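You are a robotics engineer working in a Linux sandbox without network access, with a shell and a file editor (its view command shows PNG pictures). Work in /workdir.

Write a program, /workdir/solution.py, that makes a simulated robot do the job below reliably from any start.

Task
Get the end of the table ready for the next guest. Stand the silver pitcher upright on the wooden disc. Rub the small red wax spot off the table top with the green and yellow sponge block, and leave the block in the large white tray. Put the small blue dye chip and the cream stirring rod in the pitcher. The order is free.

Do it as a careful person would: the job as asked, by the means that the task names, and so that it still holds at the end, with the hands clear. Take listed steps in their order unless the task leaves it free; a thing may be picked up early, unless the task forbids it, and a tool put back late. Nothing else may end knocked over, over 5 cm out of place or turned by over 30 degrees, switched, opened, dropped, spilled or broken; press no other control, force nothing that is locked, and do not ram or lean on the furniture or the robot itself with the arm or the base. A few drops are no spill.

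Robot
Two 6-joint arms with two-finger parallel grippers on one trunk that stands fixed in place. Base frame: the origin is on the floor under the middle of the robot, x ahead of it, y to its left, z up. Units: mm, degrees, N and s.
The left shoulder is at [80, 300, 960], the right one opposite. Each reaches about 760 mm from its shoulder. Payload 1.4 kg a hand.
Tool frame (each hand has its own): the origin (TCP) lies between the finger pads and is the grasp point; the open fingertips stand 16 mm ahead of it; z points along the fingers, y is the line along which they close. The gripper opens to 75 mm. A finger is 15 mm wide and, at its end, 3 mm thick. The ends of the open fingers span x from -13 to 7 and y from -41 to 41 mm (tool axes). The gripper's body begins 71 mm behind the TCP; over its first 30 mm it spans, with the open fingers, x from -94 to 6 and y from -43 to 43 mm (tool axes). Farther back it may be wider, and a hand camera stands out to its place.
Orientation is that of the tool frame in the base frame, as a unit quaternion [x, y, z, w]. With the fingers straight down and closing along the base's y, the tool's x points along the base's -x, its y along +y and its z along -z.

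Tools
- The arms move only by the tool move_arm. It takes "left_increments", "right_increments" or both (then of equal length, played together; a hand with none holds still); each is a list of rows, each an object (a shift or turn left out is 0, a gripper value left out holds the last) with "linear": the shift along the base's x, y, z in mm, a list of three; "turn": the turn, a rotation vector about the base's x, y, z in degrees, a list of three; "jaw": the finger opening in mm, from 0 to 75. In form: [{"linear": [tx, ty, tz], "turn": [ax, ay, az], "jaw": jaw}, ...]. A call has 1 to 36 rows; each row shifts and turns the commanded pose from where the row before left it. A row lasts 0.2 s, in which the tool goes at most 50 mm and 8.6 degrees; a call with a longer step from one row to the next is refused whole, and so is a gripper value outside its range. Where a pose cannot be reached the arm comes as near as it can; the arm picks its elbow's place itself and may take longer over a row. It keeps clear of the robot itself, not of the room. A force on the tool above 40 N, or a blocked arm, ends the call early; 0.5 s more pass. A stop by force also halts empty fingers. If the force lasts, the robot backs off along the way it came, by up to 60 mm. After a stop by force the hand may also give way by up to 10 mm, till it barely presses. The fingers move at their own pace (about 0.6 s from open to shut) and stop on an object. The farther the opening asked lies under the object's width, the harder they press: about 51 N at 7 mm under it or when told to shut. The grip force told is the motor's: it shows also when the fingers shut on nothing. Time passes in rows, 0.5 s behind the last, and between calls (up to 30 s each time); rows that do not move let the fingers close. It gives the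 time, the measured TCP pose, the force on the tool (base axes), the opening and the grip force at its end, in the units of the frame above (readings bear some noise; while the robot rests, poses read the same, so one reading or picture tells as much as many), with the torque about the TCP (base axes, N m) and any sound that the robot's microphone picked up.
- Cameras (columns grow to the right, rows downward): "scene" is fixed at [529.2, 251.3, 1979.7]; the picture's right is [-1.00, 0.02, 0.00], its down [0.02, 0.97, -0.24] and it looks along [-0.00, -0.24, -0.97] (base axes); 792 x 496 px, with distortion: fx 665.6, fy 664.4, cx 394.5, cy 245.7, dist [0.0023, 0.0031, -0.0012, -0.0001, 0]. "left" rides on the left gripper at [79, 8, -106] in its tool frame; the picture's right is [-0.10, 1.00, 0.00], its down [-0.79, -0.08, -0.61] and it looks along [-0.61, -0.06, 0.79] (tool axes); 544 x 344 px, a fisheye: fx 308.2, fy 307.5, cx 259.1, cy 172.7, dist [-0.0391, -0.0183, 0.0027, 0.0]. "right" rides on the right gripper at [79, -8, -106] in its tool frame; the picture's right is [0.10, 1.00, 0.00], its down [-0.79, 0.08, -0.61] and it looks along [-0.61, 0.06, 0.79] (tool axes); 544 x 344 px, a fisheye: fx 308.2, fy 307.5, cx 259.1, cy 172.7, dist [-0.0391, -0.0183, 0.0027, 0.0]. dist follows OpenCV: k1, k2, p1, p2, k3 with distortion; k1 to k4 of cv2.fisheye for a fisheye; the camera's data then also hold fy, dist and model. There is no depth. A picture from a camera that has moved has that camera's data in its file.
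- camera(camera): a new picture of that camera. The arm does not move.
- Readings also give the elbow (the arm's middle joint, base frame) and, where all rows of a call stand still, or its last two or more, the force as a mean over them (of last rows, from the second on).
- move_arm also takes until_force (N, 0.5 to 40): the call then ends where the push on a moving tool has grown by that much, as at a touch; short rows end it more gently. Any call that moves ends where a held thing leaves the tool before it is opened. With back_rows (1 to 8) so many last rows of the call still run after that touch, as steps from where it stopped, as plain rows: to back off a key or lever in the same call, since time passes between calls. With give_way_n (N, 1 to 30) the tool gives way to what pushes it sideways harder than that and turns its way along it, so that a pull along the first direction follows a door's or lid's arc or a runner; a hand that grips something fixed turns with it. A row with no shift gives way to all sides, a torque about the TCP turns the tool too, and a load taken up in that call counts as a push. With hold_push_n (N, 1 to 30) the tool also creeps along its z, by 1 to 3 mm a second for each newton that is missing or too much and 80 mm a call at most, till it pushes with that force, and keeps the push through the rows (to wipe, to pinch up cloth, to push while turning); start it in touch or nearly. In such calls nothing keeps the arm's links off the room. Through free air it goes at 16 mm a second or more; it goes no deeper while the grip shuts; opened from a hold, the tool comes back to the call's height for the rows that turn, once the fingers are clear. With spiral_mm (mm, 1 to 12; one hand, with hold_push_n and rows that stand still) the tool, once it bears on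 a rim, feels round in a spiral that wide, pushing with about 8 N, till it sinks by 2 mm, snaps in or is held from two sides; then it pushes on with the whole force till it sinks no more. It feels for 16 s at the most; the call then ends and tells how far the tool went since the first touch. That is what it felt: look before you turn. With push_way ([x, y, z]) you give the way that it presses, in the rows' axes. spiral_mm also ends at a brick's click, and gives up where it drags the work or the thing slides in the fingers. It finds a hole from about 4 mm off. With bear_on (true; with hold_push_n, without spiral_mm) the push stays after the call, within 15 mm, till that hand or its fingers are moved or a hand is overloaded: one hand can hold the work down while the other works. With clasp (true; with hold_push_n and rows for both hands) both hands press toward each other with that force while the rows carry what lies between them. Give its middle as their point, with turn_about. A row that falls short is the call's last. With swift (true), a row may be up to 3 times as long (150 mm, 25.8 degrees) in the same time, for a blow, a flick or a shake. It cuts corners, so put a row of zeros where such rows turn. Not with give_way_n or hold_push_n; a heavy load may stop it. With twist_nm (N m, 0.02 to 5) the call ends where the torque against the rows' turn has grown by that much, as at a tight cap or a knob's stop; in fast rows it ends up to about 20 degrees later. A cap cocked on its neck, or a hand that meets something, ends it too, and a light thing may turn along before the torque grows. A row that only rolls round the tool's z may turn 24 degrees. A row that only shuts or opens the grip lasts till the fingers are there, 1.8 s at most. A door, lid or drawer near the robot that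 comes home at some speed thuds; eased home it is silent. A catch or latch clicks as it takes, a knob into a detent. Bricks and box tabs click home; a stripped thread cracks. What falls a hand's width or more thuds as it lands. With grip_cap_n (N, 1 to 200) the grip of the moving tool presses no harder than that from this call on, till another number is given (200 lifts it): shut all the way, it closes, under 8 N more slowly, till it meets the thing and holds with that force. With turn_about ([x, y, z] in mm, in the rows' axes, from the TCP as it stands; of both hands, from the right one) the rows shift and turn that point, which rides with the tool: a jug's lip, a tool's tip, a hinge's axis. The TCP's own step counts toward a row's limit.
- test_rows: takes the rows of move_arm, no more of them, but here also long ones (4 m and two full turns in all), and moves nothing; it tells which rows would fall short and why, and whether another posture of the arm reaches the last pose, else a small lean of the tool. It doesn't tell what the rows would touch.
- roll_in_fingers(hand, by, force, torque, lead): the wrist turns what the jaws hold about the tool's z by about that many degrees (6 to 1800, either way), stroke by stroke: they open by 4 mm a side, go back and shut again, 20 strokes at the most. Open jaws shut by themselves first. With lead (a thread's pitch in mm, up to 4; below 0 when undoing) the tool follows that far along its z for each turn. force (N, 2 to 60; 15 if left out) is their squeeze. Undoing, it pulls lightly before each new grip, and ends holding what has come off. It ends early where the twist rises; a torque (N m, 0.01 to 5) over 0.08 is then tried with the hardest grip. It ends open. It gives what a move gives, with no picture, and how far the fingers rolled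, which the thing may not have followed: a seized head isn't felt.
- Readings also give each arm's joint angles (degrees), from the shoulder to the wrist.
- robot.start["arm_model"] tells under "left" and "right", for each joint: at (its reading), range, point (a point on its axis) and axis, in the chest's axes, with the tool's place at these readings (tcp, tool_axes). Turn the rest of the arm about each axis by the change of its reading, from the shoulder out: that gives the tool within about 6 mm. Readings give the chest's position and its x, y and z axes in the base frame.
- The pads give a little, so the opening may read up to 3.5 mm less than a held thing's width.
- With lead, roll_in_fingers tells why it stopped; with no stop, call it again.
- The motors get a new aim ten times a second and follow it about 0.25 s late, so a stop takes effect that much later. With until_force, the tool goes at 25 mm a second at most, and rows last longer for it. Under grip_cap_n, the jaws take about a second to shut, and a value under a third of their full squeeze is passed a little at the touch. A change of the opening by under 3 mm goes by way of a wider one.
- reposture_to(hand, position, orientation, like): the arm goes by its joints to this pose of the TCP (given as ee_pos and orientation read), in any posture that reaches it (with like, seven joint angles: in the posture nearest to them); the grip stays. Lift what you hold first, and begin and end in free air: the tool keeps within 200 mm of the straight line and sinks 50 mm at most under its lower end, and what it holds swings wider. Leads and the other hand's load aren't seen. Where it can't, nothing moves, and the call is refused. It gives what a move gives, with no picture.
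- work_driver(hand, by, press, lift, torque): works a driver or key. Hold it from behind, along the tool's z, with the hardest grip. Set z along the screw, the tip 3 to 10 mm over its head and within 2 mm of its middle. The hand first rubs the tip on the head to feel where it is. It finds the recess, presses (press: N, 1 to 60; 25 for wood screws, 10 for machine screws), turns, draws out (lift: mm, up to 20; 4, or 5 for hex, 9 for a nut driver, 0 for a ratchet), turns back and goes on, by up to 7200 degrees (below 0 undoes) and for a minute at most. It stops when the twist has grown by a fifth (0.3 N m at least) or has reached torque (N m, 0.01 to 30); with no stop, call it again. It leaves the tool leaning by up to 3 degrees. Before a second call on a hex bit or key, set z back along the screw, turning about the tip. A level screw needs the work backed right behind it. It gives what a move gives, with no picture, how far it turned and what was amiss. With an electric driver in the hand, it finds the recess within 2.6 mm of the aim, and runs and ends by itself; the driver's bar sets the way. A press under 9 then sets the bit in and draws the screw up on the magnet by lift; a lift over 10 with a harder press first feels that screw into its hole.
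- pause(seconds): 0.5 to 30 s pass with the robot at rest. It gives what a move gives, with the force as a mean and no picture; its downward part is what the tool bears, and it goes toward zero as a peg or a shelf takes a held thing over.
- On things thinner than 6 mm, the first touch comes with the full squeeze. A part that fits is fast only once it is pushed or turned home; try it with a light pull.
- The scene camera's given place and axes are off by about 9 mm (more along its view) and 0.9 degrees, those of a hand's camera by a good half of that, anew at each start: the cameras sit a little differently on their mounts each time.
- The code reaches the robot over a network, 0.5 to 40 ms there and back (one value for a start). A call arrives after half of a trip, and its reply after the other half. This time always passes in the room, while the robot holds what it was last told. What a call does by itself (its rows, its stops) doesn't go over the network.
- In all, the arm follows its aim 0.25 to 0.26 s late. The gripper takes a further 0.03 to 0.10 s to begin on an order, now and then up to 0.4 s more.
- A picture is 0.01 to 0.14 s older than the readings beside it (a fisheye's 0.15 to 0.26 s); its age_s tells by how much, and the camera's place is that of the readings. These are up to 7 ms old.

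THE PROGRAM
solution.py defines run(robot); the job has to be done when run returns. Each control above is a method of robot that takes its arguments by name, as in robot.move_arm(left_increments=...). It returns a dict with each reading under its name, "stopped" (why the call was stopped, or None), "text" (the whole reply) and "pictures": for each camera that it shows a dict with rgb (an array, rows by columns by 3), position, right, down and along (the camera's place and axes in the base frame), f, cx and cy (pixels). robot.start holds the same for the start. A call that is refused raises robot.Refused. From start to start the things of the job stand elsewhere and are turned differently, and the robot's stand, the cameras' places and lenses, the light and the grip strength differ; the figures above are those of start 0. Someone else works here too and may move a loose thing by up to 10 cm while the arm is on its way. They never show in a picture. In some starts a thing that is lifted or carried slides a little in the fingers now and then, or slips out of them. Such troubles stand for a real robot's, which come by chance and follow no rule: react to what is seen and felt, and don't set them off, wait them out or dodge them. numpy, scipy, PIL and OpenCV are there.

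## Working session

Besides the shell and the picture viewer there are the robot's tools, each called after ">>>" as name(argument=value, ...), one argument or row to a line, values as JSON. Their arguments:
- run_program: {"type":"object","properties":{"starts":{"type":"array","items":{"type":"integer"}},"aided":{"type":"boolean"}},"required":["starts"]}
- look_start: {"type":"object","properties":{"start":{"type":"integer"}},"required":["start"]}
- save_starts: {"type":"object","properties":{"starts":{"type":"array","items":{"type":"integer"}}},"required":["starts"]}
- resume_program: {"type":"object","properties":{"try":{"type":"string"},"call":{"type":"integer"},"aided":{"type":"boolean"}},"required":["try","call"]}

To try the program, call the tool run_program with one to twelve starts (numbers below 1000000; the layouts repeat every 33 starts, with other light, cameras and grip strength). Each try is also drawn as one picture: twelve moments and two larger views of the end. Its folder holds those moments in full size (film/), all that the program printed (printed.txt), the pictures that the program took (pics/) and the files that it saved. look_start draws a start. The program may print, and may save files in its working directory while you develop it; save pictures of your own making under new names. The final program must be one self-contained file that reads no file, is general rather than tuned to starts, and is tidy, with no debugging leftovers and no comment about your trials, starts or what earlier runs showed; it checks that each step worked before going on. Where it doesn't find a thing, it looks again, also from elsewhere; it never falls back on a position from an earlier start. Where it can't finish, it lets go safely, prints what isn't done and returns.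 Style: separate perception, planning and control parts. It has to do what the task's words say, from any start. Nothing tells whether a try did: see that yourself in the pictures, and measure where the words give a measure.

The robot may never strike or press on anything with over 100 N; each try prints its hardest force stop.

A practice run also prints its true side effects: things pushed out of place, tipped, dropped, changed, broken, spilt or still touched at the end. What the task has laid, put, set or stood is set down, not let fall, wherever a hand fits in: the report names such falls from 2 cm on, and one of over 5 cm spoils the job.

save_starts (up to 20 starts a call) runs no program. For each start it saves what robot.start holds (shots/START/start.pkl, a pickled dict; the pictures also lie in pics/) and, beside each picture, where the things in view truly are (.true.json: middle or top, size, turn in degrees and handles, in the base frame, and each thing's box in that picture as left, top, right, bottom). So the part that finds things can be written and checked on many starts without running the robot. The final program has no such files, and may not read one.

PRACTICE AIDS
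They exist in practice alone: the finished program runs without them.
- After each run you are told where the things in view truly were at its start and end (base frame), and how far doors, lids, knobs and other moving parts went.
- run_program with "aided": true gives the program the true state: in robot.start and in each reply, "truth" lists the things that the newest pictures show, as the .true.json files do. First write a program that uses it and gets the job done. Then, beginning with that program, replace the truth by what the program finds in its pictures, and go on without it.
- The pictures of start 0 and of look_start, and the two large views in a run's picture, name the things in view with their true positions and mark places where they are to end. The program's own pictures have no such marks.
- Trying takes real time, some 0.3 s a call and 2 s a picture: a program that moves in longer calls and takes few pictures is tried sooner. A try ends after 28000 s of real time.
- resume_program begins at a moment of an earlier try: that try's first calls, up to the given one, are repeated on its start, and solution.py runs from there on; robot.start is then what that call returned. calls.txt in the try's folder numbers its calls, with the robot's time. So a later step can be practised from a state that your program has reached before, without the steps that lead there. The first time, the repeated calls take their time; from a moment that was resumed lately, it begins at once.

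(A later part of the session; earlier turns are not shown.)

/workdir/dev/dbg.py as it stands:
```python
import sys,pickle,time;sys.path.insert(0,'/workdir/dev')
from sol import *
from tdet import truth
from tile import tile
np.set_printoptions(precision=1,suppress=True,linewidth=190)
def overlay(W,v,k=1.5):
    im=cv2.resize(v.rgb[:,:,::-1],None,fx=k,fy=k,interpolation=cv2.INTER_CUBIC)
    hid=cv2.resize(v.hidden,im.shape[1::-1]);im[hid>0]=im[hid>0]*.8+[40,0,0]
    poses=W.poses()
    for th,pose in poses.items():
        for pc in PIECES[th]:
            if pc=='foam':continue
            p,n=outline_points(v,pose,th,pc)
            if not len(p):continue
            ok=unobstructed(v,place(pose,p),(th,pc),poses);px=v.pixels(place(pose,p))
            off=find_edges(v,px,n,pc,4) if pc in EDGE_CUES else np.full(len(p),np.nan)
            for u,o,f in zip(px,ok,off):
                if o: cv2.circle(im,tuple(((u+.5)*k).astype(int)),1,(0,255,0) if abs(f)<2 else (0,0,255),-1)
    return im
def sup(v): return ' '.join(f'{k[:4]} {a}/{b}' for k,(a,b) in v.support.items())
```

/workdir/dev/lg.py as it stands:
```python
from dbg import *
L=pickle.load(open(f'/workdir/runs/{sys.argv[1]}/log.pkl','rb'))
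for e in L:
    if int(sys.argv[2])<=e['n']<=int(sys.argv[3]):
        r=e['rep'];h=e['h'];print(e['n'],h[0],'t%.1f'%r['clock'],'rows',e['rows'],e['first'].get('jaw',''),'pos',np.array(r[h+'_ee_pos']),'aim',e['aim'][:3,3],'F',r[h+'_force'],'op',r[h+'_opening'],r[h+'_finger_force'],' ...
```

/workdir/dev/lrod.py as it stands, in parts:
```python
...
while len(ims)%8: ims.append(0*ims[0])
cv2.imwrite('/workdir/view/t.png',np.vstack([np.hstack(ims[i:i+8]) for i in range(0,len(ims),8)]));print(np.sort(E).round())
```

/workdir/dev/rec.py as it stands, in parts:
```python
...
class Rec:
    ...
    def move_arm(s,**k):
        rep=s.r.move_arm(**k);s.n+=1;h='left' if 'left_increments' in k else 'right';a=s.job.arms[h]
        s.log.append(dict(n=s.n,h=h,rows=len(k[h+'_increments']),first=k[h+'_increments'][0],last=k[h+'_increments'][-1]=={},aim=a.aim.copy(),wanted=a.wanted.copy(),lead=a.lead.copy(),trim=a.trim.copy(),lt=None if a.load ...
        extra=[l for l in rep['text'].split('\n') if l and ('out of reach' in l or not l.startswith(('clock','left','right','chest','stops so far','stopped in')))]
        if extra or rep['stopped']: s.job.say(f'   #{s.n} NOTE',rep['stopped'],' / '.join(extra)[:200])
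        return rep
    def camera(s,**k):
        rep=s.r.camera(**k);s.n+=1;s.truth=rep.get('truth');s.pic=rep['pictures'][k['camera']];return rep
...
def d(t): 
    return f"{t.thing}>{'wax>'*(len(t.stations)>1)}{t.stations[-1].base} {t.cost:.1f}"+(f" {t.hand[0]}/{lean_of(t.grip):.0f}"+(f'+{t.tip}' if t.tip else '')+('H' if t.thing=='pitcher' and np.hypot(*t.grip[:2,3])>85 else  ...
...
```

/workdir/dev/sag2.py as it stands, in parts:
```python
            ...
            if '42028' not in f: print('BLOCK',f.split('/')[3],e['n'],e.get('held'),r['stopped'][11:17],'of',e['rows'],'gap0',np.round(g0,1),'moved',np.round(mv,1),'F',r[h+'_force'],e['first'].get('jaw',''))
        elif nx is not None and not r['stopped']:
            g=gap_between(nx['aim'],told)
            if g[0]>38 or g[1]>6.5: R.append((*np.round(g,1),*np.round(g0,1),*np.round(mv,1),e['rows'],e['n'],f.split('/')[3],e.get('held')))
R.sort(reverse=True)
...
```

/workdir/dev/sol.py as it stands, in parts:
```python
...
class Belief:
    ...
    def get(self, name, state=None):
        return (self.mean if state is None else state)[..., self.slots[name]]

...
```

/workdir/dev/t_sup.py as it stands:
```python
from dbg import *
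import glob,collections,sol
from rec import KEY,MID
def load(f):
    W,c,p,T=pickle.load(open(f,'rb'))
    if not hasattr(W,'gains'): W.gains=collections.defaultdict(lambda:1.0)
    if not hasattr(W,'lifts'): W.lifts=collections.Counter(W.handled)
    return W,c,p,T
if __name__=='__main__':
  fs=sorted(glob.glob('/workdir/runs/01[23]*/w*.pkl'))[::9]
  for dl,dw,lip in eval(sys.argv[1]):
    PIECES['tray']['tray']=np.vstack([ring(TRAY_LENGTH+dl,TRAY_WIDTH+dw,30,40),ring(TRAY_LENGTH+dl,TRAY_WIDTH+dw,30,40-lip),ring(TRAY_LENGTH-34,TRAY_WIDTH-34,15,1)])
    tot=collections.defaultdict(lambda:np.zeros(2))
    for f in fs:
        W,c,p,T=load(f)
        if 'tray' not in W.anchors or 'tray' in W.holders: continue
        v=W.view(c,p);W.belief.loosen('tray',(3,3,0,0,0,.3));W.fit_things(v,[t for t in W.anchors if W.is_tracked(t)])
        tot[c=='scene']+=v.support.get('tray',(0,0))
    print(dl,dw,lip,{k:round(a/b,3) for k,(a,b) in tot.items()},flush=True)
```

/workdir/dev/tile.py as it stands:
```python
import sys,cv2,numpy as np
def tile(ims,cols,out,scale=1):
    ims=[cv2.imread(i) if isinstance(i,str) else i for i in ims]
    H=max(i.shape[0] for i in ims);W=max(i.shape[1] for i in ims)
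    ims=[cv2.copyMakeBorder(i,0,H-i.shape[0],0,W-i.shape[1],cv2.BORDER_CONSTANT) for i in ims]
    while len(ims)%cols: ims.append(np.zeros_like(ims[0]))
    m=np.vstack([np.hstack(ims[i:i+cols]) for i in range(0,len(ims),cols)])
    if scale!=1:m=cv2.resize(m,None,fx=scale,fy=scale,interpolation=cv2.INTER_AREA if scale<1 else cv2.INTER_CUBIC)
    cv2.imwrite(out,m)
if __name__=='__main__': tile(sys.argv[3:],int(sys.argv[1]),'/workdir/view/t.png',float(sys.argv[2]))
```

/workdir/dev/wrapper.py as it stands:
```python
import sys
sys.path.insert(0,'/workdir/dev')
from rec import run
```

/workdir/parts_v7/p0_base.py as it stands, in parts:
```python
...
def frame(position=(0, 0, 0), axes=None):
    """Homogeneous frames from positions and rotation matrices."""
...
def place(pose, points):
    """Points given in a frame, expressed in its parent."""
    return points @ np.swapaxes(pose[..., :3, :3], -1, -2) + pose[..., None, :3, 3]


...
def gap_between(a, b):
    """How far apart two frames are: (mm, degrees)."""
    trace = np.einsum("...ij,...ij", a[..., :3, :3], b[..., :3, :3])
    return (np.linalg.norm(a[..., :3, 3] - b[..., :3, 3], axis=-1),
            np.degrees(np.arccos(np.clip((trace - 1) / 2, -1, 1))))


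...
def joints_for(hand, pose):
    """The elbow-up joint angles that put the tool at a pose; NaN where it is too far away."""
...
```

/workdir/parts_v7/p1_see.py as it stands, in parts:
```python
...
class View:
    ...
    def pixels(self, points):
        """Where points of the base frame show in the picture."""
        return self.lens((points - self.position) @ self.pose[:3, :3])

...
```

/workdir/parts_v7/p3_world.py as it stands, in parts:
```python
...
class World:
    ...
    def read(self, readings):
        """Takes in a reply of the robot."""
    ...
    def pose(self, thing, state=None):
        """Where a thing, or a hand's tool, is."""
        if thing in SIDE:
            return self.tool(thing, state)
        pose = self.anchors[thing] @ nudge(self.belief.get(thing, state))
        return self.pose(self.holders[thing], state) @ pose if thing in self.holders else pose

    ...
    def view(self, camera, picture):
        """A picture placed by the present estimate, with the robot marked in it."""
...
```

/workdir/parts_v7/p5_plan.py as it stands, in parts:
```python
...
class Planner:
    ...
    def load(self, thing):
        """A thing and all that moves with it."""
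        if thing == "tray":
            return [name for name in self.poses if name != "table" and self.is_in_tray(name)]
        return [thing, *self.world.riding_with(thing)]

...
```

```bash
cd /workdir/dev; sed -i "s/elif nx is not None and not r\['stopped'\]:/elif nx is not None and not r['stopped'] and f.split('\/')[3]>'018':/" sag2.py; python3 sag2.py | cut -c1-150 | tail -36; python3 lg.py 019_start14242 207 213 | cut -c1-160
```

```text
end gap, start gap, moved, rows
368.6 31.5 12.4 3.1 2.8 0.8 15 10 020_start21439 None
324.1 34.9 5.2 4.6 1.1 0.1 14 6 020_start21439 None
307.6 31.5 13.4 5.8 5.7 1.5 13 6 020_start24511 None
275.8 52.5 3.8 4.2 0.5 0.1 12 148 020_start21439 None
274.4 52.4 3.4 4.4 0.2 0.1 12 119 020_start21439 None
274.3 51.9 3.5 4.3 0.5 0.3 12 23 020_start21439 None
273.9 52.2 3.9 4.4 0.2 0.1 12 90 020_start21439 None
273.2 52.1 3.2 4.3 0.5 0.2 12 58 020_start21439 None
269.0 48.3 15.4 3.8 0.1 0.1 12 14 020_start21439 None
257.9 88.9 24.1 2.9 4.7 1.9 17 178 020_start23487 None
199.6 125.2 3.5 4.1 0.0 0.0 21 151 020_start21439 None
187.0 124.6 5.8 3.6 0.9 0.1 21 156 020_start21439 None
181.3 123.8 110.4 72.6 0.0 0.1 28 170 020_start21439 None
180.4 123.7 109.1 72.2 0.1 0.0 28 174 020_start21439 None
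179.6 123.7 108.9 72.4 0.1 0.0 28 166 020_start21439 None
177.9 124.5 107.2 73.3 0.0 0.0 28 162 020_start21439 None
168.5 121.7 102.4 70.4 1.0 0.3 28 178 020_start21439 None
167.0 121.6 103.2 72.1 0.1 0.0 27 182 020_start21439 None
166.3 122.4 102.9 72.9 0.1 0.0 27 190 020_start21439 None
166.2 121.8 102.9 72.4 0.1 0.0 27 186 020_start21439 None
132.0 46.1 174.4 59.8 5.4 2.1 11 184 020_start23487 None
118.1 11.7 368.6 31.5 1.5 0.1 36 12 020_start21439 None
108.9 72.4 12.4 3.6 1.0 0.4 36 165 020_start21439 None
108.0 38.7 140.4 49.9 3.2 1.0 8 181 020_start23487 None

199.6 125.2 3.5 4.1 0.0 0.0 21 151 020_start21439 None
187.0 124.6 5.8 3.6 0.9 0.1 21 156 020_start21439 None
177.9 124.5 107.2 73.3 0.0 0.0 28 162 020_start21439 None
181.3 123.8 110.4 72.6 0.0 0.1 28 170 020_start21439 None
180.4 123.7 109.1 72.2 0.1 0.0 28 174 020_start21439 None
179.6 123.7 108.9 72.4 0.1 0.0 28 166 020_start21439 None
166.3 122.4 102.9 72.9 0.1 0.0 27 190 020_start21439 None
166.2 121.8 102.9 72.4 0.1 0.0 27 186 020_start21439 None
168.5 121.7 102.4 70.4 1.0 0.3 28 178 020_start21439 None
167.0 121.6 103.2 72.1 0.1 0.0 27 182 020_start21439 None
209 l t445.2 rows 4  pos [ 700.7  214.1 1202.2] aim [ 701.8  211.5 1218.1] F [6.3, -0.5, 2.3] op 15.1 38.7 lean 92.5 
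210 l t446.7 rows 5  pos [ 698.8  215.3 1208.5] aim [ 695.1  216.9 1218.5] F [4.9, -0.5, -0.5] op 15.1 38.7 lean 93.5 
211 l t448.6 rows 4  pos [ 695.7  214.2 1218.4] aim [ 694.6  218.3 1222.5] F [-1.2, -0.5, -0.7] op 15.1 38.5 lean 94.4 stopped in row 4 (left hand): the arm was
212 l t450.1 rows 5  pos [ 691.1  214.7 1245.7] aim [ 695.7  214.2 1218.4] F [-6.8, -0.1, -3.4] op 15.1 38.5 lean 96.2 
213 l t457.3 rows 31  pos [466.5 157.6 961.1] aim [ 694.8  214.5 1237.8] F [-1.0, -0.5, -0.1] op 15.1 38.7 lean 7.5 
```

```bash
cd /workdir/dev; sed -i "s/if g\[0\]>38 or g\[1\]>6.5:/if (g[0]>33 or g[1]>6) and g[0]<70 and g[1]<12 and 'out of reach' not in r['text']:/; s/\[:24\]/[:16]/" sag2.py; python3 sag2.py | cut -c1-100 | tail -28
```

```text
end gap, start gap, moved, rows
53.3 6.1 19.3 10.5 5.5 7.9 9 287 020_start24511 None
53.3 6.1 18.5 10.8 5.5 7.8 9 285 020_start24511 None
51.8 6.1 18.9 10.4 5.3 7.8 9 289 020_start24511 None
51.5 5.7 17.9 10.7 5.3 9.0 9 283 020_start24511 None
51.2 6.9 44.3 6.6 1.8 0.5 4 230 019_start5133 pitcher
48.6 6.8 44.4 6.3 5.5 0.3 4 225 020_start23487 pitcher
48.4 6.3 17.8 11.2 5.2 8.2 9 256 020_start24511 None
48.3 6.0 17.2 10.9 5.3 8.3 9 254 020_start24511 None
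48.2 6.2 16.9 10.7 5.3 8.0 9 252 020_start24511 None
47.9 6.7 51.2 6.9 5.4 0.3 4 231 019_start5133 pitcher
47.1 6.3 46.5 6.3 2.5 0.3 6 155 020_start24511 None
46.8 6.4 25.7 9.7 4.3 6.9 8 223 020_start24511 None
46.7 6.7 41.8 6.1 5.7 0.7 4 162 024_start23487 pitcher
46.5 6.4 15.7 10.7 4.5 7.8 9 250 020_start24511 None
46.5 6.3 46.2 5.9 3.2 0.4 7 154 020_start24511 None
46.3 6.3 39.2 5.7 1.9 0.4 4 168 029_start42029 pitcher

32.1 11.9 13.5 9.4 17.4 9.5 7 193 020_start24511 None
22.2 11.7 50.2 5.0 6.1 9.7 8 177 020_start24511 None
17.8 11.2 48.3 6.0 5.3 8.5 8 255 020_start24511 None
18.8 11.0 44.9 5.4 4.1 8.4 8 243 020_start24511 None
36.7 10.9 16.8 9.4 15.3 8.2 7 226 020_start24511 None
17.3 10.9 39.8 5.8 4.8 8.1 7 247 020_start24511 None
17.2 10.9 48.2 6.2 5.1 8.1 8 253 020_start24511 None
17.2 10.9 43.4 6.1 5.0 8.2 8 245 020_start24511 None
18.5 10.8 51.5 5.7 5.4 8.2 8 284 020_start24511 None
17.9 10.7 42.0 6.4 4.7 8.0 8 282 020_start24511 None
```

```bash
cd /workdir/dev; cat > sag3.py <<'E'
from dbg import *
import glob
R=[]
for f in sorted(glob.glob('/workdir/runs/0[12][0-9]_*/log.pkl')):
    if f.split('/')[3]<'018': continue
    L=pickle.load(open(f,'rb'));bad=set()
    for i,e in enumerate(L):
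        h=e['h'];r=e['rep']
        nx=next((x for x in L[i+1:] if x['h']==h),None);pv=next((x for x in L[:i][::-1] if x['h']==h),None)
        Q=lambda r:np.delete(r[h+'_joint angles'],2)
        if r['stopped'] and 'blocked' in r['stopped'] and h not in bad: print('BLOCK',f.split('/')[3],e['n'],'gap0',joints_for(h,e['aim'])-Q(pv['rep']),Q(pv['rep']),Q(r))
        if r['stopped'] or 'out of reach' in r['text']: bad.add(h)
        if pv is None or nx is None or h in bad: continue
        g=joints_for(h,nx['aim'])-Q(r)
        if np.isfinite(g).all(): R.append((np.abs(g).max().round(1),g,np.abs(Q(r)-Q(pv['rep'])).max().round(1),e['rows'],e['last'],e['n'],f.split('/')[3],e.get('held')))
R.sort(key=lambda r:-r[0])
for r in R[:22]: print(*r)
E
python3 sag3.py | cut -c1-170
```

```text
BLOCK 019_start14242 211 gap0 [-0.1 -1.1  0.  -0.7  0.2 -0. ] [ 1.2 33.1 59.8 -6.4 74.4 37.5] [ 1.4 32.5 59.4 -6.4 74.5 37.8]
BLOCK 029_start42028 153 gap0 [-0.   0.2 -0.2  0.1  0.  -0. ] [ 60.2  23.5  95.7  -8.7 106.    6.7] [ 60.1  23.5  95.7  -8.9 105.9   6.6]
5.2 [ 1.1  1.4  0.9 -5.2 -1.1  1.7] 7.0 36 False 35 026_start40203 sponge
5.1 [ 1.2  0.3  2.8 -5.1 -1.2  0.1] 9.6 36 False 31 019_start14242 sponge
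4.9 [-0.8  0.6  1.5  4.9 -0.5 -0.1] 8.7 36 False 31 019_start16279 sponge
4.9 [ 0.4  1.7  0.1 -4.9 -0.5  0.6] 7.6 36 False 31 019_start3084 sponge
4.9 [ 0.4  1.3  0.4 -4.9 -0.4  0.8] 8.2 36 False 31 020_start22463 sponge
4.9 [-0.1  0.9  1.   4.9 -1.7  0. ] 8.7 36 False 32 028_start42019 sponge
4.8 [-0.1 -2.3  1.1 -4.8 -0.3 -0.3] 0.8 4 True 170 020_start20414 pitcher
4.7 [ 0.1 -2.2  1.  -4.7  0.5 -0.1] 1.1 4 True 214 020_start9220 pitcher
4.7 [ 0.9  0.8  1.7 -4.7 -1.4  0.4] 8.8 36 False 33 027_start42010 sponge
4.7 [-0.   0.5  1.2  4.7 -0.  -0.9] 0.4 5 True 60 027_start42011 None
4.7 [-0.5  0.6  1.1  4.7  0.3 -0.2] 9.2 36 False 37 029_start42019 sponge
4.6 [-0.1 -0.  -0.3 -4.6 -0.4 -0.4] 0.7 4 True 203 019_start15250 pitcher
4.6 [ 0.  -0.7  0.8 -4.6 -0.   0.3] 0.7 4 True 210 020_start9220 pitcher
4.6 [ 0.5  1.8  0.2 -4.6 -0.6 -0.2] 9.6 36 False 31 024_start33220 sponge
4.6 [ 0.  -0.6  0.8 -4.6  0.8  0. ] 1.5 4 True 207 029_start42015 pitcher
4.5 [ 0.1 -0.2  0.2 -4.5  0.8  0.4] 1.4 4 True 154 024_start40063 pitcher
4.5 [-0.  -2.6  1.7 -4.5 -0.9  0.2] 1.2 4 True 164 026_start21439 pitcher
4.5 [ 0.3  1.9  1.  -4.5 -0.7  1. ] 14.7 36 False 32 029_start42029 sponge
4.5 [ 0.1 -1.1 -0.9 -4.5  0.1 -0.1] 0.9 8 True 176 029_start42030 pitcher
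4.4 [ 0.6 -0.  -1.7 -4.4  0.8  0.7] 60.0 31 True 223 019_start5133 pitcher
4.4 [ 0.  -0.2 -0.4 -4.4  0.6 -0.2] 0.4 5 True 234 019_start5133 pitcher
4.4 [-0.1 -0.2 -0.4 -4.4  0.1  0. ] 0.3 4 True 235 019_start5133 pitcher
```

```bash
cd /workdir/dev; cat > sag4.py <<'E'
from dbg import *
import glob
R=[]
for f in sorted(glob.glob('/workdir/runs/0[12][0-9]_*/log.pkl')):
    if f.split('/')[3]<'018': continue
    L=pickle.load(open(f,'rb'));bad=set()
    for i,e in enumerate(L):
        h=e['h'];r=e['rep']
        nx=next((x for x in L[i+1:] if x['h']==h),None);pv=next((x for x in L[:i][::-1] if x['h']==h),None)
        if r['stopped'] or 'out of reach' in r['text']: bad.add(h)
        if pv is None or nx is None or h in bad: continue
        P=lambda r:frame(r[h+'_ee_pos'],Rotation.from_quat(r[h+'_orientation']).as_matrix())
        g0=gap_between(e['aim'],P(pv['rep']));mv=gap_between(P(pv['rep']),P(r));g=gap_between(nx['aim'],P(r));c=gap_between(e['aim'],nx['aim'])
        if g[0]-g0[0]>20: R.append((round(g[0]-g0[0],1),np.round(g,1),np.round(c,1),np.round(mv,1),e['rows'],e['n'],f.split('/')[3],e['held'],r[h+'_force']))
R.sort(key=lambda r:-r[0]);print(len(R),'growth, end gap, commanded, moved')
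for r in R[:14]: print(*r)
print()
R.sort(key=lambda r:-(r[2][0] if r[3][0]<15 else 0))
for r in R[:8]: print(*r)
E
python3 sag4.py | cut -c1-170
```

```text
126 growth, end gap, commanded, moved
37.6 [39.1  6.8] [41.8  7.3] [3.7 0.8] 8 56 028_start42017 pitcher [-2.3, -1.1, -2.2]
35.5 [36.4  6.5] [41.7  7.3] [4.7 1. ] 8 56 020_start18356 pitcher [0.0, -0.3, -3.0]
34.9 [35.9  5.4] [67.8  8.4] [32.4  3. ] 8 109 019_start8190 pitcher [-0.4, -0.2, -4.1]
34.2 [35.9  5.9] [45.5  7.7] [8.6 1.9] 9 61 028_start42016 pitcher [4.4, -0.1, -1.0]
32.5 [33.4  6. ] [38.6  7.2] [6.  1.3] 8 147 026_start21439 pitcher [-0.3, 1.5, -3.4]
32.2 [34.4  6.4] [37.1  6.9] [4.5 0.7] 8 57 028_start42022 pitcher [-2.4, -0.2, -3.9]
31.7 [32.7  5.9] [39.5  7.2] [6.5 1.4] 8 138 020_start22463 pitcher [-0.3, 0.7, -4.2]
31.6 [33.   5.7] [41.5  7.4] [7.7 1.7] 8 109 020_start27585 pitcher [-1.8, 1.1, -3.2]
31.6 [33.9  6. ] [37.   6.9] [5.3 1.1] 8 57 020_start9220 pitcher [-2.2, 1.5, -2.9]
31.6 [35.4  5.9] [35.3  6.4] [3.9 0.8] 8 59 026_start40131 pitcher [-2.1, 1.1, -3.3]
31.3 [33.7  6.5] [36.4  7. ] [5.  1.1] 8 176 029_start42030 pitcher [-1.3, 0.2, -4.1]
31.2 [32.7  5.5] [40.3  7.4] [7.1 1.6] 8 163 029_start42031 pitcher [0.7, -0.2, -2.2]
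30.8 [32.9  5.9] [36.9  7. ] [6.1 1.4] 8 111 027_start42010 pitcher [-0.7, 0.9, -3.7]
30.7 [34.7  6.2] [37.4  7.1] [6.7 1.4] 8 155 027_start42003 pitcher [-1.3, -0.3, -3.2]

34.2 [35.9  5.9] [45.5  7.7] [8.6 1.9] 9 61 028_start42016 pitcher [4.4, -0.1, -1.0]
24.7 [33.7  7. ] [42.6  4.7] [14.   1.7] 36 31 019_start16279 sponge [0.5, 2.3, 1.6]
37.6 [39.1  6.8] [41.8  7.3] [3.7 0.8] 8 56 028_start42017 pitcher [-2.3, -1.1, -2.2]
35.5 [36.4  6.5] [41.7  7.3] [4.7 1. ] 8 56 020_start18356 pitcher [0.0, -0.3, -3.0]
31.6 [33.   5.7] [41.5  7.4] [7.7 1.7] 8 109 020_start27585 pitcher [-1.8, 1.1, -3.2]
27.6 [31.7  6.9] [41.5  4.8] [11.7  3. ] 36 32 028_start42019 sponge [6.2, 4.0, 4.6]
31.2 [32.7  5.5] [40.3  7.4] [7.1 1.6] 8 163 029_start42031 pitcher [0.7, -0.2, -2.2]
31.7 [32.7  5.9] [39.5  7.2] [6.5 1.4] 8 138 020_start22463 pitcher [-0.3, 0.7, -4.2]
```

```bash
cd /workdir; sed -n 150,156p runs/029_start42028/calls.txt | cut -c1-150; cat > solution.py <<'E'
import numpy as np
def run(robot):
    def go(tag,rows):
        r=robot.move_arm(left_increments=rows);print(tag,r['clock'],r['left_ee_pos'],r['left_joint angles'],r.get('left_mean force'),r['left_opening'],(r['stopped'] or '')[:50]);return r
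    up={'linear': [0.93,-1.30,5.88], 'turn': [-0.93,-0.55,0.056]}
    print(robot.start['left_ee_pos'])
    for i in range(7):
        r=go(f'up{i}',[up,{},{}])
        if r['stopped']: break
    else:
        for i in range(4):
            r=go(f'lift{i}',[{'linear':[0,0,7]},{},{}])
            if r['stopped']: break
    robot.camera(camera='scene')
    go('still',[{}]*3)
    go('big',[up]*7+[{'linear':[0,0,7]}]*8+[{},{}])
    go('still',[{}]*3);go('still',[{}]*3)
    go('big nozero',[up]*7+[{'linear':[0,0,7]}]*4)
    go('side nozero',[{'linear':[7,0,0]}]*4)
    go('still',[{}]*3)
    robot.camera(camera='scene')
E
```

```text
150 287.7 s move_arm
151 289.0 s move_arm
152 290.7 s move_arm
153 293.5 s move_arm
154 296.3 s move_arm
155 299.4 s move_arm
156 302.2 s move_arm
```

>>> resume_program(
  try="029_start42028",
  call=152,
  aided=true,
)

```text
start 42028: the program ran to its end; ended at 310 s after 13 calls; force stops 0; side effects: pitcher is still touched; picture: runs/030_start42028/film.png
truly, at the start (base frame, mm): pouring pitcher middle [666.0, -197.0, 960.0], turned 100.0 degrees; large wooden lid middle [687.0, 99.0, 907.0], turned 44.0 degrees; sponge middle [478.0, -291.0, 916.0]; work tray middle [780.0, -240.0, 920.0], turned 90.0 degrees; dye chip middle [622.0, -17.0, 906.0], turned 86.0 degrees; stirring rod middle [447.0, 157.0, 907.0], turned 180.0 degrees
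truly, at the end (base frame, mm): pouring pitcher middle [484.0, -210.0, 1037.0], turned 137.0 degrees; large wooden lid middle [687.0, 99.0, 907.0], turned 44.0 degrees; sponge middle [662.0, -278.0, 920.0]; work tray middle [780.0, -241.0, 920.0], turned 90.0 degrees; dye chip middle [520.0, -204.0, 990.0], turned 88.0 degrees; stirring rod middle [447.0, 157.0, 907.0], turned 180.0 degrees
[381.0, -177.2, 1011.7]
up0 291.8 [380.9, -177.3, 1012.0] [60.2, 23.5, 0.0, 95.6, -8.7, 106.0, 6.6] [-1.17, 2.8, -2.41] 20.0 
up1 292.9 [381.6, -177.0, 1012.4] [60.1, 23.5, 0.0, 95.6, -8.7, 106.0, 6.6] [-0.59, 0.92, -1.32] 20.0 
up2 294.0 [382.0, -176.8, 1012.7] [60.1, 23.5, 0.0, 95.6, -8.8, 106.0, 6.5] [-0.98, 1.46, -1.86] 20.0 
up3 295.6 [381.5, -177.0, 1011.9] [60.1, 23.5, 0.0, 95.6, -8.7, 105.8, 6.7] [-0.84, 0.78, -1.45] 20.0 stopped in row 3 (left hand): the arm was blocked;
still 296.8 [381.5, -177.0, 1012.0] [60.1, 23.5, 0.0, 95.6, -8.7, 105.8, 6.7] [0.21, -0.36, -0.09] 20.0 
big 301.1 [383.2, -179.5, 1058.0] [60.0, 22.7, 0.0, 85.4, 3.3, 105.6, 6.6] [0.31, 0.49, -5.28] 20.0 stopped in row 17 (left hand): the arm was blocked
still 302.8 [380.1, -174.8, 1045.8] [60.0, 22.9, 0.0, 85.6, 5.7, 105.5, 6.8] [0.02, 0.42, -0.87] 20.0 stopped in row 3 (left hand): the arm was blocked;
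still 304.4 [376.6, -169.7, 1035.3] [60.0, 23.0, 0.0, 85.8, 8.1, 105.4, 7.0] [-0.26, 0.19, -0.32] 20.0 stopped in row 3 (left hand): the arm was blocked;
big nozero 307.2 [384.1, -180.5, 1084.2] [60.0, 22.9, 0.0, 78.9, 9.7, 105.6, 6.8] None 20.1 
side nozero 308.5 [409.5, -180.1, 1094.3] [57.2, 25.7, 0.0, 73.4, 11.3, 103.3, 6.4] None 20.1 
still 309.6 [409.5, -180.0, 1094.5] [57.2, 25.7, 0.0, 73.4, 11.3, 103.3, 6.4] [-3.75, 5.16, -4.45] 20.0
```

```bash
cd /workdir; cat > solution.py <<'E'
import numpy as np
def run(robot):
    def go(tag,rows):
        r=robot.move_arm(left_increments=rows);print(tag,r['clock'],r['left_ee_pos'],r['left_joint angles'],r.get('left_mean force'),(r['stopped'] or '')[:50]);return r
    up={'linear': [0.93,-1.30,5.88], 'turn': [-0.93,-0.55,0.056]};Z=[{},{}]
    L=lambda x,y,z,n:[{'linear':[x,y,z]}]*n
    go('take nozero',[up]*7)
    go('still',Z)
    go('lift nozero',L(0,0,7,5))
    go('still',Z)
    go('lift z',L(0,0,7,5)+Z)
    go('lift z',L(0,0,14,5)+Z)
    go('lift z',L(0,0,14,3)+Z)
    go('side z',L(7,0,0,4)+Z)
    go('side z',L(-7,0,0,4)+Z)
    for i in range(5): go('down z',L(0,0,-7,3)+Z)
E
```

```text
(no output)
```

>>> resume_program(
  try="029_start42028",
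  call=152,
  aided=true,
)

```text
start 42028: the program ran to its end; ended at 313 s after 14 calls; force stops 0; side effects: pitcher was dropped, not set down; picture: runs/031_start42028/film.png
truly, at the start (base frame, mm): pouring pitcher middle [666.0, -197.0, 960.0], turned 100.0 degrees; large wooden lid middle [687.0, 99.0, 907.0], turned 44.0 degrees; sponge middle [478.0, -291.0, 916.0]; work tray middle [780.0, -240.0, 920.0], turned 90.0 degrees; dye chip middle [622.0, -17.0, 906.0], turned 86.0 degrees; stirring rod middle [447.0, 157.0, 907.0], turned 180.0 degrees
truly, at the end (base frame, mm): pouring pitcher middle [427.0, -118.0, 61.0], turned 126.0 degrees; large wooden lid middle [687.0, 99.0, 907.0], turned 44.0 degrees; sponge middle [662.0, -278.0, 920.0]; work tray middle [780.0, -241.0, 920.0], turned 90.0 degrees; dye chip middle [412.0, -162.0, 13.0], turned -20.0 degrees; stirring rod middle [447.0, 157.0, 907.0], turned 180.0 degrees
take nozero 293.1 [382.0, -177.3, 1011.9] [60.1, 23.6, 0.0, 95.8, -9.2, 106.0, 6.7] None stopped in row 7 (left hand): the arm was blocked;
still 294.5 [381.6, -177.4, 1011.4] [60.1, 23.6, 0.0, 95.8, -9.1, 105.9, 6.8] [-0.26, 0.17, -0.45] stopped in row 2 (left hand): the arm was blocked;
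lift nozero 296.5 [379.8, -174.3, 1019.2] [60.0, 23.5, 0.0, 90.9, -0.4, 105.7, 7.0] None stopped in row 5 (left hand): the arm was blocked;
still 297.4 [379.8, -174.3, 1019.2] [60.0, 23.5, 0.0, 90.9, -0.4, 105.7, 6.9] [-0.34, 0.19, -0.47] 
lift z 299.3 [376.4, -168.0, 1029.6] [60.0, 23.5, 0.0, 85.6, 9.1, 105.7, 6.9] [-1.4, 2.98, -4.98] 
lift z 301.2 [379.6, -172.1, 1127.0] [59.9, 23.6, 0.0, 66.4, 23.8, 105.6, 6.9] [-2.29, 4.18, -2.45] 
lift z 301.9 [379.5, -172.9, 1127.9] [60.0, 23.9, 0.0, 65.9, 24.0, 105.6, 6.9] None stopped in row 1 (left hand): the held thing left 
side z 303.6 [406.3, -171.6, 1129.7] [57.0, 26.9, 0.0, 61.5, 24.4, 103.2, 5.9] [-4.82, 6.99, -4.41] 
side z 305.3 [381.4, -172.7, 1121.4] [59.7, 24.4, 0.0, 65.9, 24.4, 105.3, 6.5] [4.27, -5.32, 3.4] 
down z 306.8 [381.1, -173.4, 1099.8] [59.8, 23.5, 0.0, 72.1, 19.2, 105.4, 6.5] [3.08, -4.37, 2.09] 
down z 308.3 [381.6, -173.4, 1077.4] [59.7, 23.0, 0.0, 77.9, 13.8, 105.4, 6.6] [2.91, -5.8, 2.59] 
down z 309.8 [381.2, -172.7, 1058.9] [59.8, 22.7, 0.0, 82.6, 9.3, 105.4, 6.6] [2.24, -3.98, 2.21] 
down z 311.3 [380.6, -172.6, 1040.9] [59.8, 22.7, 0.0, 86.9, 4.6, 105.5, 6.6] [2.0, -3.99, 1.89] 
down z 312.8 [379.4, -171.2, 1022.8] [59.9, 22.8, 0.0, 91.3, -0.2, 105.5, 6.6] [1.21, -2.28, 1.92]
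```

```bash
cd /workdir; cp dev/wrapper.py solution.py; cd dev; cat > /tmp/m.py <<'E'
import glob,re,cv2,numpy as np,os
ims=[]
for f in sorted(glob.glob('/workdir/runs/029_*/full.txt')):
    t=open(f).read();d=os.path.dirname(f)
    for m in re.finditer(r'rod>pitcher (\S+ \S+)(?:(?!STEP).)*?grip err (\[.*?\]).*?\n  (\d+) #.*?\n +held rod (\S+)',t,re.S):
        if m.end()-m.start()>2500: continue
        im=cv2.imread(glob.glob(f'{d}/o{int(m[3]):03d}_*.jpg')[0]);h,w=im.shape[:2];im=cv2.resize(im[:int(h*.7),int(w*.27):int(w*.7)],(400,400))
        cv2.putText(im,f"{d[-5:]} {m[1]} op {m[4]}",(4,390),0,.6,(0,255,255),2);ims.append(im);print(d[-5:],m[1],m[2],m[4])
while len(ims)%4: ims.append(0*ims[0])
cv2.imwrite('/workdir/view/t.png',np.vstack([np.hstack(ims[i:i+4]) for i in range(0,len(ims),4)]))
E
python3 /tmp/m.py; grep -h "left the tool\|slipped out" ../runs/0[12]*/full.txt | grep "^With" | cut -c1-18 | sort | uniq -c; ls -d ../runs/0[12]* | wc -l
```

```text
42015 3.1 l/38+10 [-1.7 -4.1 -1.7] 13.0
42019 0.6 l/24 [-1.2 -0.1 -1. ] 14.8
42021 0.5 l/24 [0.3 0.5 0.7] 14.7
42024 0.5 l/27 [-0.1 -1.6  0.2] 14.9
42025 1.7 l/38 [-1.8 -0.2  0.8] 15.0
42026 0.4 l/12 [0.3 0.3 1.1] 14.9
42027 2.1 l/38+10 [-1.4  1.2  2.2] 15.0
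42028 1.4 l/49 [-2.2 -0.4  0.8] 14.5
42029 2.7 l/38+10 [-1.9 -1.1  1.7] 15.1
42030 0.5 l/27 [ 0.2 -0.2 -1.4] 14.8
42031 0.6 l/24 [-0.2  0.3 -1.2] 15.0
42032 0.8 l/38 [ 0.6 -0.9  0.5] 14.5
     10 With the pitcher: 
      1 With the rod: the 
      1 With the tray: the
115
```

View /workdir/view/t.png

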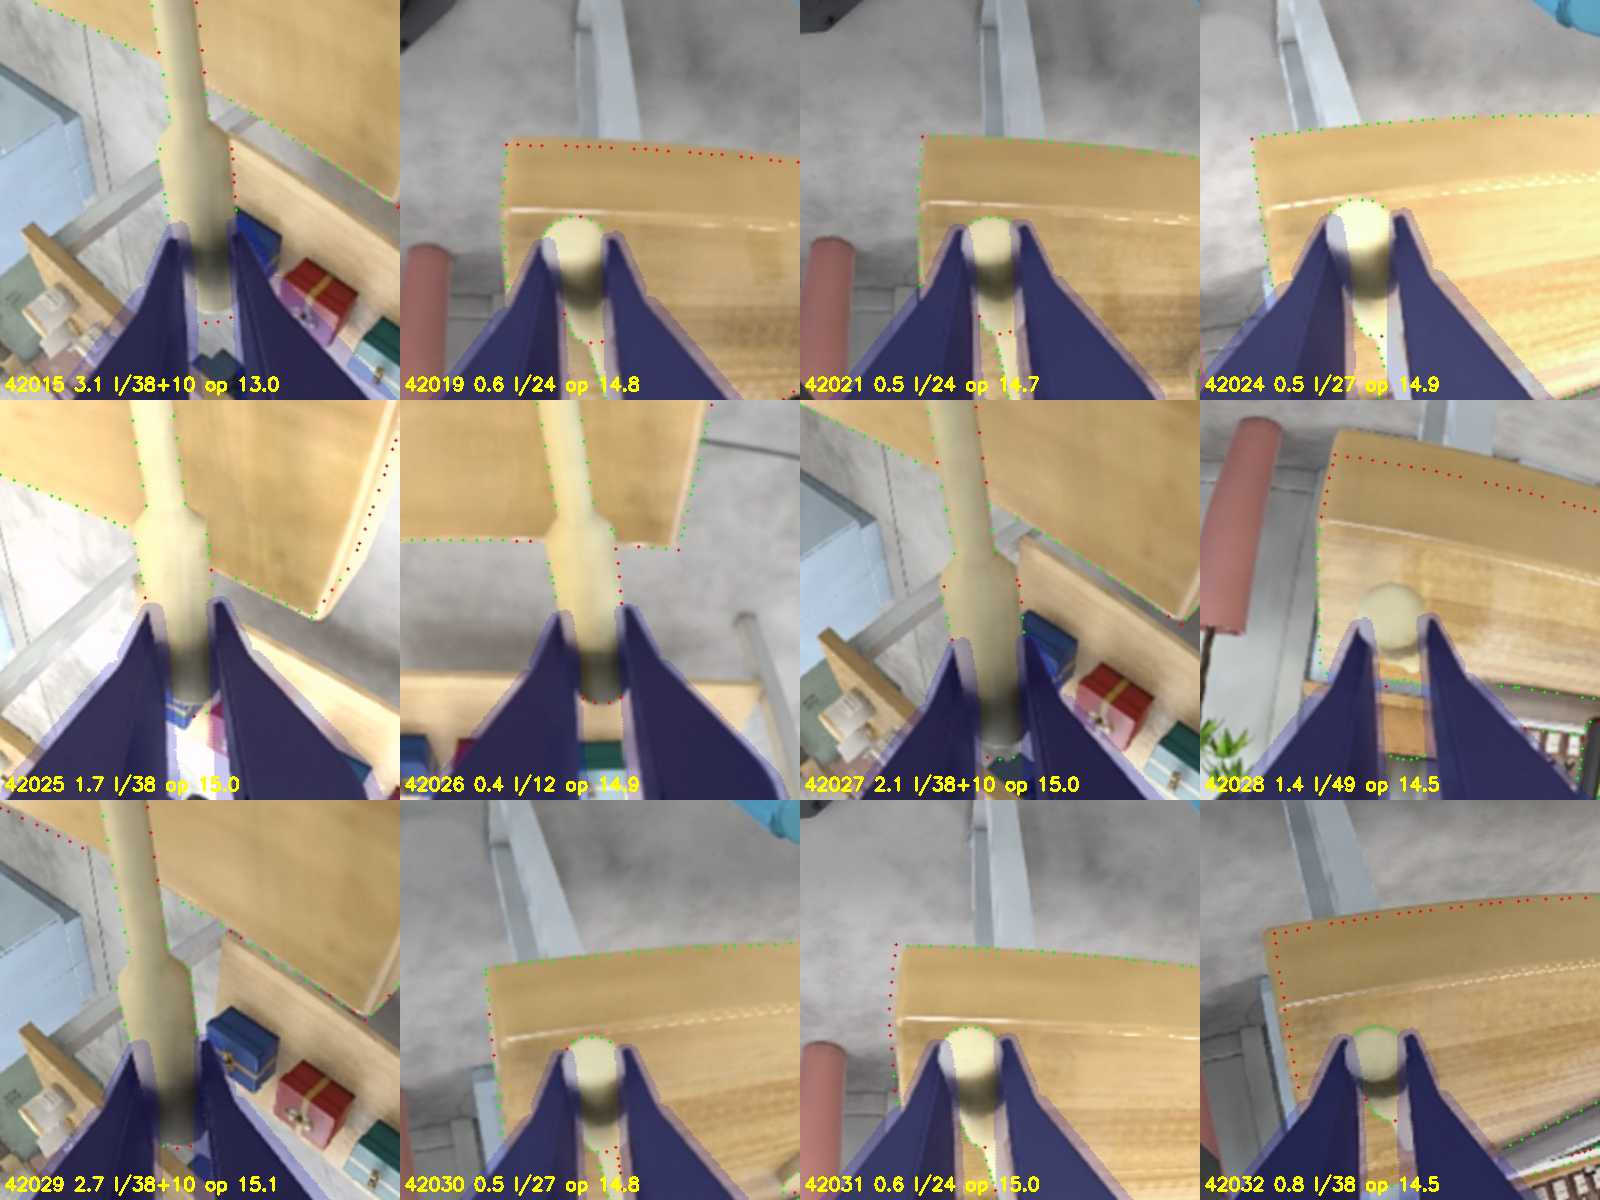

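```bash
cd /workdir/dev; cat > rodst.py <<'E'
from t_sup import *
import re,os
O=[];S=[]
for f in sorted(glob.glob('/workdir/runs/0[123][0-9]_*/full.txt')):
    t=open(f).read();d=os.path.dirname(f)
    if d.split('/')[3]<sys.argv[1]: continue
    for st in t.split('STEP')[1:]:
        m=re.match(r' #\d+ t\d+ rod>pitcher (\S+ \S+).*?grip err (\[.*?\]).*?\n  (\d+) #.*?\n +held rod (\S+) (\S+) (\[.*?\])',st,re.S)
        if m: O.append((float(m[4]),m[5],d[14:],m[1],m[2],m[6]))
    for m in re.finditer(r'scene .*?rod (\d+)/(\d+).*?\|.*?rod\((\S+),(\S+),(\S+)\).*\n(?! +held rod)',t):
        if int(m[2])>=8 and np.abs([float(m[i]) for i in (3,4,5)]).max()<30: S.append((int(m[1])/int(m[2]),int(m[2])))
O.sort();print(len(O),np.percentile([o[0] for o in O],[5,10,25,50,75,100]))
for o in O[:10]: print(*o)
S=np.array(S);print(len(S),np.percentile(S[:,0],[.1,.5,1,2,5,10,50]).round(2).tolist(),np.percentile(S[S[:,1]>30,0],[.1,.5,1,2,5,10,50]).round(2).tolist())
E
python3 rodst.py 019; grep -n "^ROD_\|^FINGER\|^def rod_axis" -A1 ../parts/p0_base.py; grep -v "NOTE None" ../runs/029_start42021/full.txt | cut -c1-120 | sed -n '/chip>pitcher/,$p' | grep -n "after\|STEP\|left tabl" | head -30
```

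```text
81 [14.5 14.6 14.7 14.8 14.9 15.2]
13.0 34.6 029_start42015 3.1 l/38+10 [-1.7 -4.1 -1.7] [ 0.  -4.7  2.9  0.6  1.6  0.2]
14.4 40.0 020_start19382 0.7 l/38 [ 0.1 -0.1  0.9] [-0.7 -0.3 -0.5 -0.1 -0.3  0.1]
14.5 37.1 020_start22463 0.8 l/38 [0.6 0.  0.8] [-0.6 -1.   0.3  0.   0.2  0.9]
14.5 38.2 029_start42028 1.4 l/49 [-2.2 -0.4  0.8] [-3.6  1.6 14.4  0.1 -4.1 -4.7]
14.5 38.6 029_start42032 0.8 l/38 [ 0.6 -0.9  0.5] [-0.  -0.1 -0.4 -0.1 -0.3  0.7]
14.6 36.0 026_start40131 0.5 l/24 [-0.   1.  -0.3] [-0.9 -0.9  0.2  0.1 -0.6 -0.4]
14.6 37.0 019_start12297 0.5 l/27 [-0.4 -0.8  0.7] [-0.9 -0.4  1.2 -0.1 -2.3  0.7]
14.6 39.7 019_start17318 0.8 l/38 [0.4 0.4 0.3] [-0.3 -0.7  0.5  0.1 -0.4  0.3]
14.6 40.0 027_start42005 0.5 l/24 [ 0.7  0.3 -0.2] [-0.3 -0.2 -0.7  0.  -0.8 -0.3]
14.7 32.6 020_start25536 0.5 l/27 [-0.4  1.2 -1.4] [-0.6 -0.3  1.7 -0.4 -1.3 -0.6]
2350 [0.0, 0.0, 0.0, 0.04, 0.2, 0.5, 0.88] [0.14, 0.59, 0.72, 0.73, 0.77, 0.81, 0.89]
122:FINGERS_DOWN = np.diag([-1.0, 1.0, -1.0])
123-JOINT_LOW = np.array([-148.0, -88.0, 2.0, -88.0, 2.0, -118.0])
--
127:FINGERTIP = 16.0
128-
--
203:def rod_axis(xs):
204-    return np.array([[x, 0, ROD_AXIS_Z + ROD_SLOPE * x] for x in xs])
--
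228:ROD_HALF, ROD_NECK, ROD_THIN, ROD_THICK, ROD_AXIS_Z, ROD_SLOPE = 90.0, 33.0, 4.0, 8.0, 7.0, 0.033
229-JAR_RADIUS, JAR_HEIGHT, WICK_RADIUS, WICK_HEIGHT = 26.0, 50.0, 20.0, 122.0
--
256:FINGER_Z = np.array([16.0, 8.0, 0.0, -10.0, -20.0, -30.0, -40.0, -50.0, -65.0])
257:FINGER_BACK = np.array([-9.0, -15.0, -22.0, -31.0, -40.0, -51.0, -67.0, -96.0, -97.0])
258:FINGER_THICKNESS = np.array([3.0, 4.5, 6.0, 8.0, 12.0, 16.0, 20.0, 25.0, 26.0])
259:FINGER_FRONT = 6.0
260-
--
273:FINGER = np.vstack([finger_section(z) for z in (16, 11, 6, 0, -6, -12, -19, -26, -34, -42, -50, -60)])
274-PALM = np.vstack([box(np.linspace(-94, 6, 9), np.linspace(-43, 43, 8), (-71,)),
1:STEP #89 t186 chip>pitcher 0.6 l/12
2:  29 #92 t197 left tabl 62/62 disc 30/30 chip 34/34 rod 24/24 spon 28/28 pitc 39/51 | pit(2,4,-0) dis(4,1,-0) tra(2,2,0)
4:  31 #95 t199 left tabl 65/65 disc 29/29 chip 34/34 rod 29/29 spon 27/27 pitc 39/45 | pit(2,4,-0) dis(4,0,-0) tra(2,1,0)
7:  33 #102 t213 left tabl 8/8 tray 41/55 pitc 48/70 chip 14/16 | pit(2,3,-0) dis(3,0,-0) tra(2,2,0) chi(1,3,-2) rod(4,1,0
17:   after: pit(10,9,-0) dis(4,0,-0) tra(2,1,0) rod(4,0,0) spo(4,1,-0) inside set() wax 0 
18:STEP #116 t236 pitcher>disc 0.0 l/48
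26:  44 #132 t266 left tabl 9/9 tray 4/7 pitc 53/83 | pit(1,11,-5)tilt 8/9 dis(3,0,-0) tra(2,1,0) rod(3,0,0) spo(4,1,-0)
30:  46 #135 t272 left tabl 5/5 tray 17/29 pitc 58/83 | pit(-4,8,-1)tilt 2/2 dis(3,0,-0) tra(2,1,0) rod(3,0,0) spo(3,0,-0) 
35:   after: pit(4,-2,0) dis(4,0,-0) tra(2,1,0) rod(3,0,0) spo(4,1,-0) inside set() wax 0 offdisc 2
36:STEP #148 t293 sponge>tray 0.9 r/38
51:   after: pit(3,-2,-0) dis(4,-0,-0) tra(2,1,0) rod(3,-0,0) spo(2,2,0) inside set() wax 0 
52:STEP #174 t338 tray>table 0.1 r/23
59:   after: pit(3,-2,-0) dis(4,0,-0) tra(1,1,0) rod(3,0,0) spo(3,1,0) inside set() wax 0 
60:STEP #190 t370 rod>pitcher 0.5 l/24
61:  63 #193 t379 left tabl 50/50 rod 49/51 pitc 23/26 tray 7/10 | pit(3,-2,-0) dis(4,0,-0) tra(1,2,0) rod(3,-1,0) spo(2,2,
63:  65 #196 t381 left tabl 48/49 rod 47/49 pitc 22/28 tray 1/10 | pit(3,-2,-0) dis(4,0,-0) tra(1,2,0) rod(3,-1,0) spo(2,2,
66:  67 #202 t390 left tabl 53/53 pitc 27/30 tray 0/9 rod 16/19 | pit(3,-2,-0) dis(4,0,-0) tra(1,2,0) rod(4,-3,1) spo(2,2,0
68:  68 #204 t396 left tabl 45/49 pitc 43/51 tray 8/19 spon 15/15 rod 16/19 | pit(3,-1,-0) dis(4,0,-0) tra(1,1,0) rod(3,-0,
72:  70 #207 t402 left tabl 53/55 pitc 25/32 tray 20/41 spon 21/21 rod 10/20 | pit(3,-2,-0) dis(4,0,-0) tra(1,1,0) rod(4,-1
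76:  72 #215 t416 left tabl 38/38 pitc 47/73 tray 24/44 spon 32/32 rod 3/20 | pit(3,-2,-0) dis(4,0,-0) tra(1,1,0) rod(-4,-3
78:   after: pit(3,-2,-0) dis(4,0,-0) tra(1,1,0) rod(5,-3,-2) spo(2,1,0) inside {'rod'} wax 0 
79:  74 #219 t425 left tabl 65/67 pitc 49/71 tray 17/24 spon 11/11 rod 18/18 | pit(3,-2,-0) dis(4,0,-0) tra(1,1,1) rod(5,-2
81:  76 #222 t428 left tabl 71/72 pitc 32/43 tray 19/29 spon 3/3 | pit(3,-1,-0) dis(4,0,-0) tra(1,1,1) rod(5,-2,-2) spo(2,1
83:  78 #225 t431 left tabl 3/3 pitc 17/19 tray 22/42 spon 23/25 rod 13/18 | pit(3,-2,-0) dis(4,0,-0) tra(1,1,1) rod(5,-3,-
85:  80 #228 t434 left tabl 15/15 pitc 45/63 tray 13/27 spon 27/27 rod 14/17 | pit(4,-2,-0) dis(4,0,-0) tra(1,1,1) rod(5,-3
87:  82 #231 t439 left tabl 25/26 tray 31/47 spon 27/27 | pit(4,-2,-0) dis(4,0,-0) tra(1,1,1) rod(5,-3,-2) spo(2,1,0)
```

```bash
cd /workdir/dev; grep -v "NOTE None" ../runs/029_start42021/full.txt | cut -c1-170 | sed -n '/chip>pitcher/,/pitcher>disc/p' | tail -11; cat > crop.py <<'E'
from t_sup import *
r='/workdir/runs/'+sys.argv[1];ims=[]
for k in sys.argv[3:]:
    W,c,p,T=load(f'{r}/w{int(k):03d}.pkl');v=W.view(c,p)
    x,y=np.clip(v.pixels(place(W.pose(sys.argv[2]),np.array([[0,0,60.]])))[0].astype(int),0,[p['rgb'].shape[1],p['rgb'].shape[0]]);s=50 if c=='scene' else 130
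    im=cv2.copyMakeBorder(p['rgb'][...,::-1],200,200,200,200,0)[y+200-s:y+200+s,x+200-s:x+200+s];im=cv2.resize(im,(300,300),interpolation=cv2.INTER_CUBIC)
    cv2.putText(im,k,(2,18),0,.6,(0,255,255),2);ims.append(im);print(k,[t['centre'] for t in T or [] if 'chip' in t['name']],W.pose('pitcher')[:3,3])
while len(ims)%5: ims.append(0*ims[0])
cv2.imwrite('/workdir/view/t.png',np.vstack([np.hstack(ims[i:i+5]) for i in range(0,len(ims),5)]))
E
python3 crop.py 029_start42021 pitcher 35 37 38 41 43 48 70 72 73 80
```

```text
     held chip 17.7 26.3 [0. 0. 0. 0. 0. 0.]
  34 #103 t213 scene tabl 69/70 disc 37/37 rod 41/43 spon 23/24 tray 54/58 pitc 31/49 | pit(2,3,0) dis(4,0,-0) tra(2,1,0) chi(1,3,-2) rod(4,1,0) spo(3,1,-0)
     held chip 17.7 26.3 [0. 0. 0. 0. 0. 0.]
  35 #105 t217 left tray 19/30 pitc 43/65 chip 13/15 | pit(2,3,0) dis(4,0,-0) tra(2,1,0) chi(2,1,-2) rod(4,0,0) spo(4,1,-0)
     held chip 17.7 26.3 [0. 0. 0. 0. 0. 0.]
  36 #106 t217 scene tabl 73/74 disc 37/37 rod 41/43 spon 34/34 tray 53/58 pitc 16/20 | pit(2,3,0) dis(4,0,-0) tra(2,1,0) chi(2,1,-2) rod(4,0,0) spo(4,1,-0)
     held chip 17.7 26.3 [0. 0. 0. 0. 0. 0.]
  37 #114 t231 left tray 20/30 pitc 50/72 | pit(2,3,0) dis(4,0,-0) tra(2,1,0) rod(4,0,0) spo(4,1,-0)
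  38 #116 t236 scene tabl 74/75 disc 37/37 rod 41/43 spon 35/35 tray 54/59 pitc 30/55 | pit(2,3,0) dis(4,0,-0) tra(2,1,0) rod(4,0,0) spo(4,1,-0)
   after: pit(10,9,-0) dis(4,0,-0) tra(2,1,0) rod(4,0,0) spo(4,1,-0) inside set() wax 0 
STEP #116 t236 pitcher>disc 0.0 l/48
35 [[438.0, -123.0, 1036.0]] [430.4 -97.  900. ]
37 [[441.0, -139.0, 910.0]] [430.4 -97.2 900. ]
38 [[441.0, -139.0, 910.0]] [430.4 -97.2 900.1]
41 [[441.0, -139.0, 910.0]] [430.3 -96.7 900. ]
43 [[436.0, -136.0, 939.0]] [424.6 -91.4 924.3]
48 [] [582.1 134.2 913.6]
70 [] [583.1 134.8 913.8]
72 [] [583.1 134.9 913.8]
73 [] [583.4 134.6 913.8]
80 [] [583.9 134.3 913.8]
```

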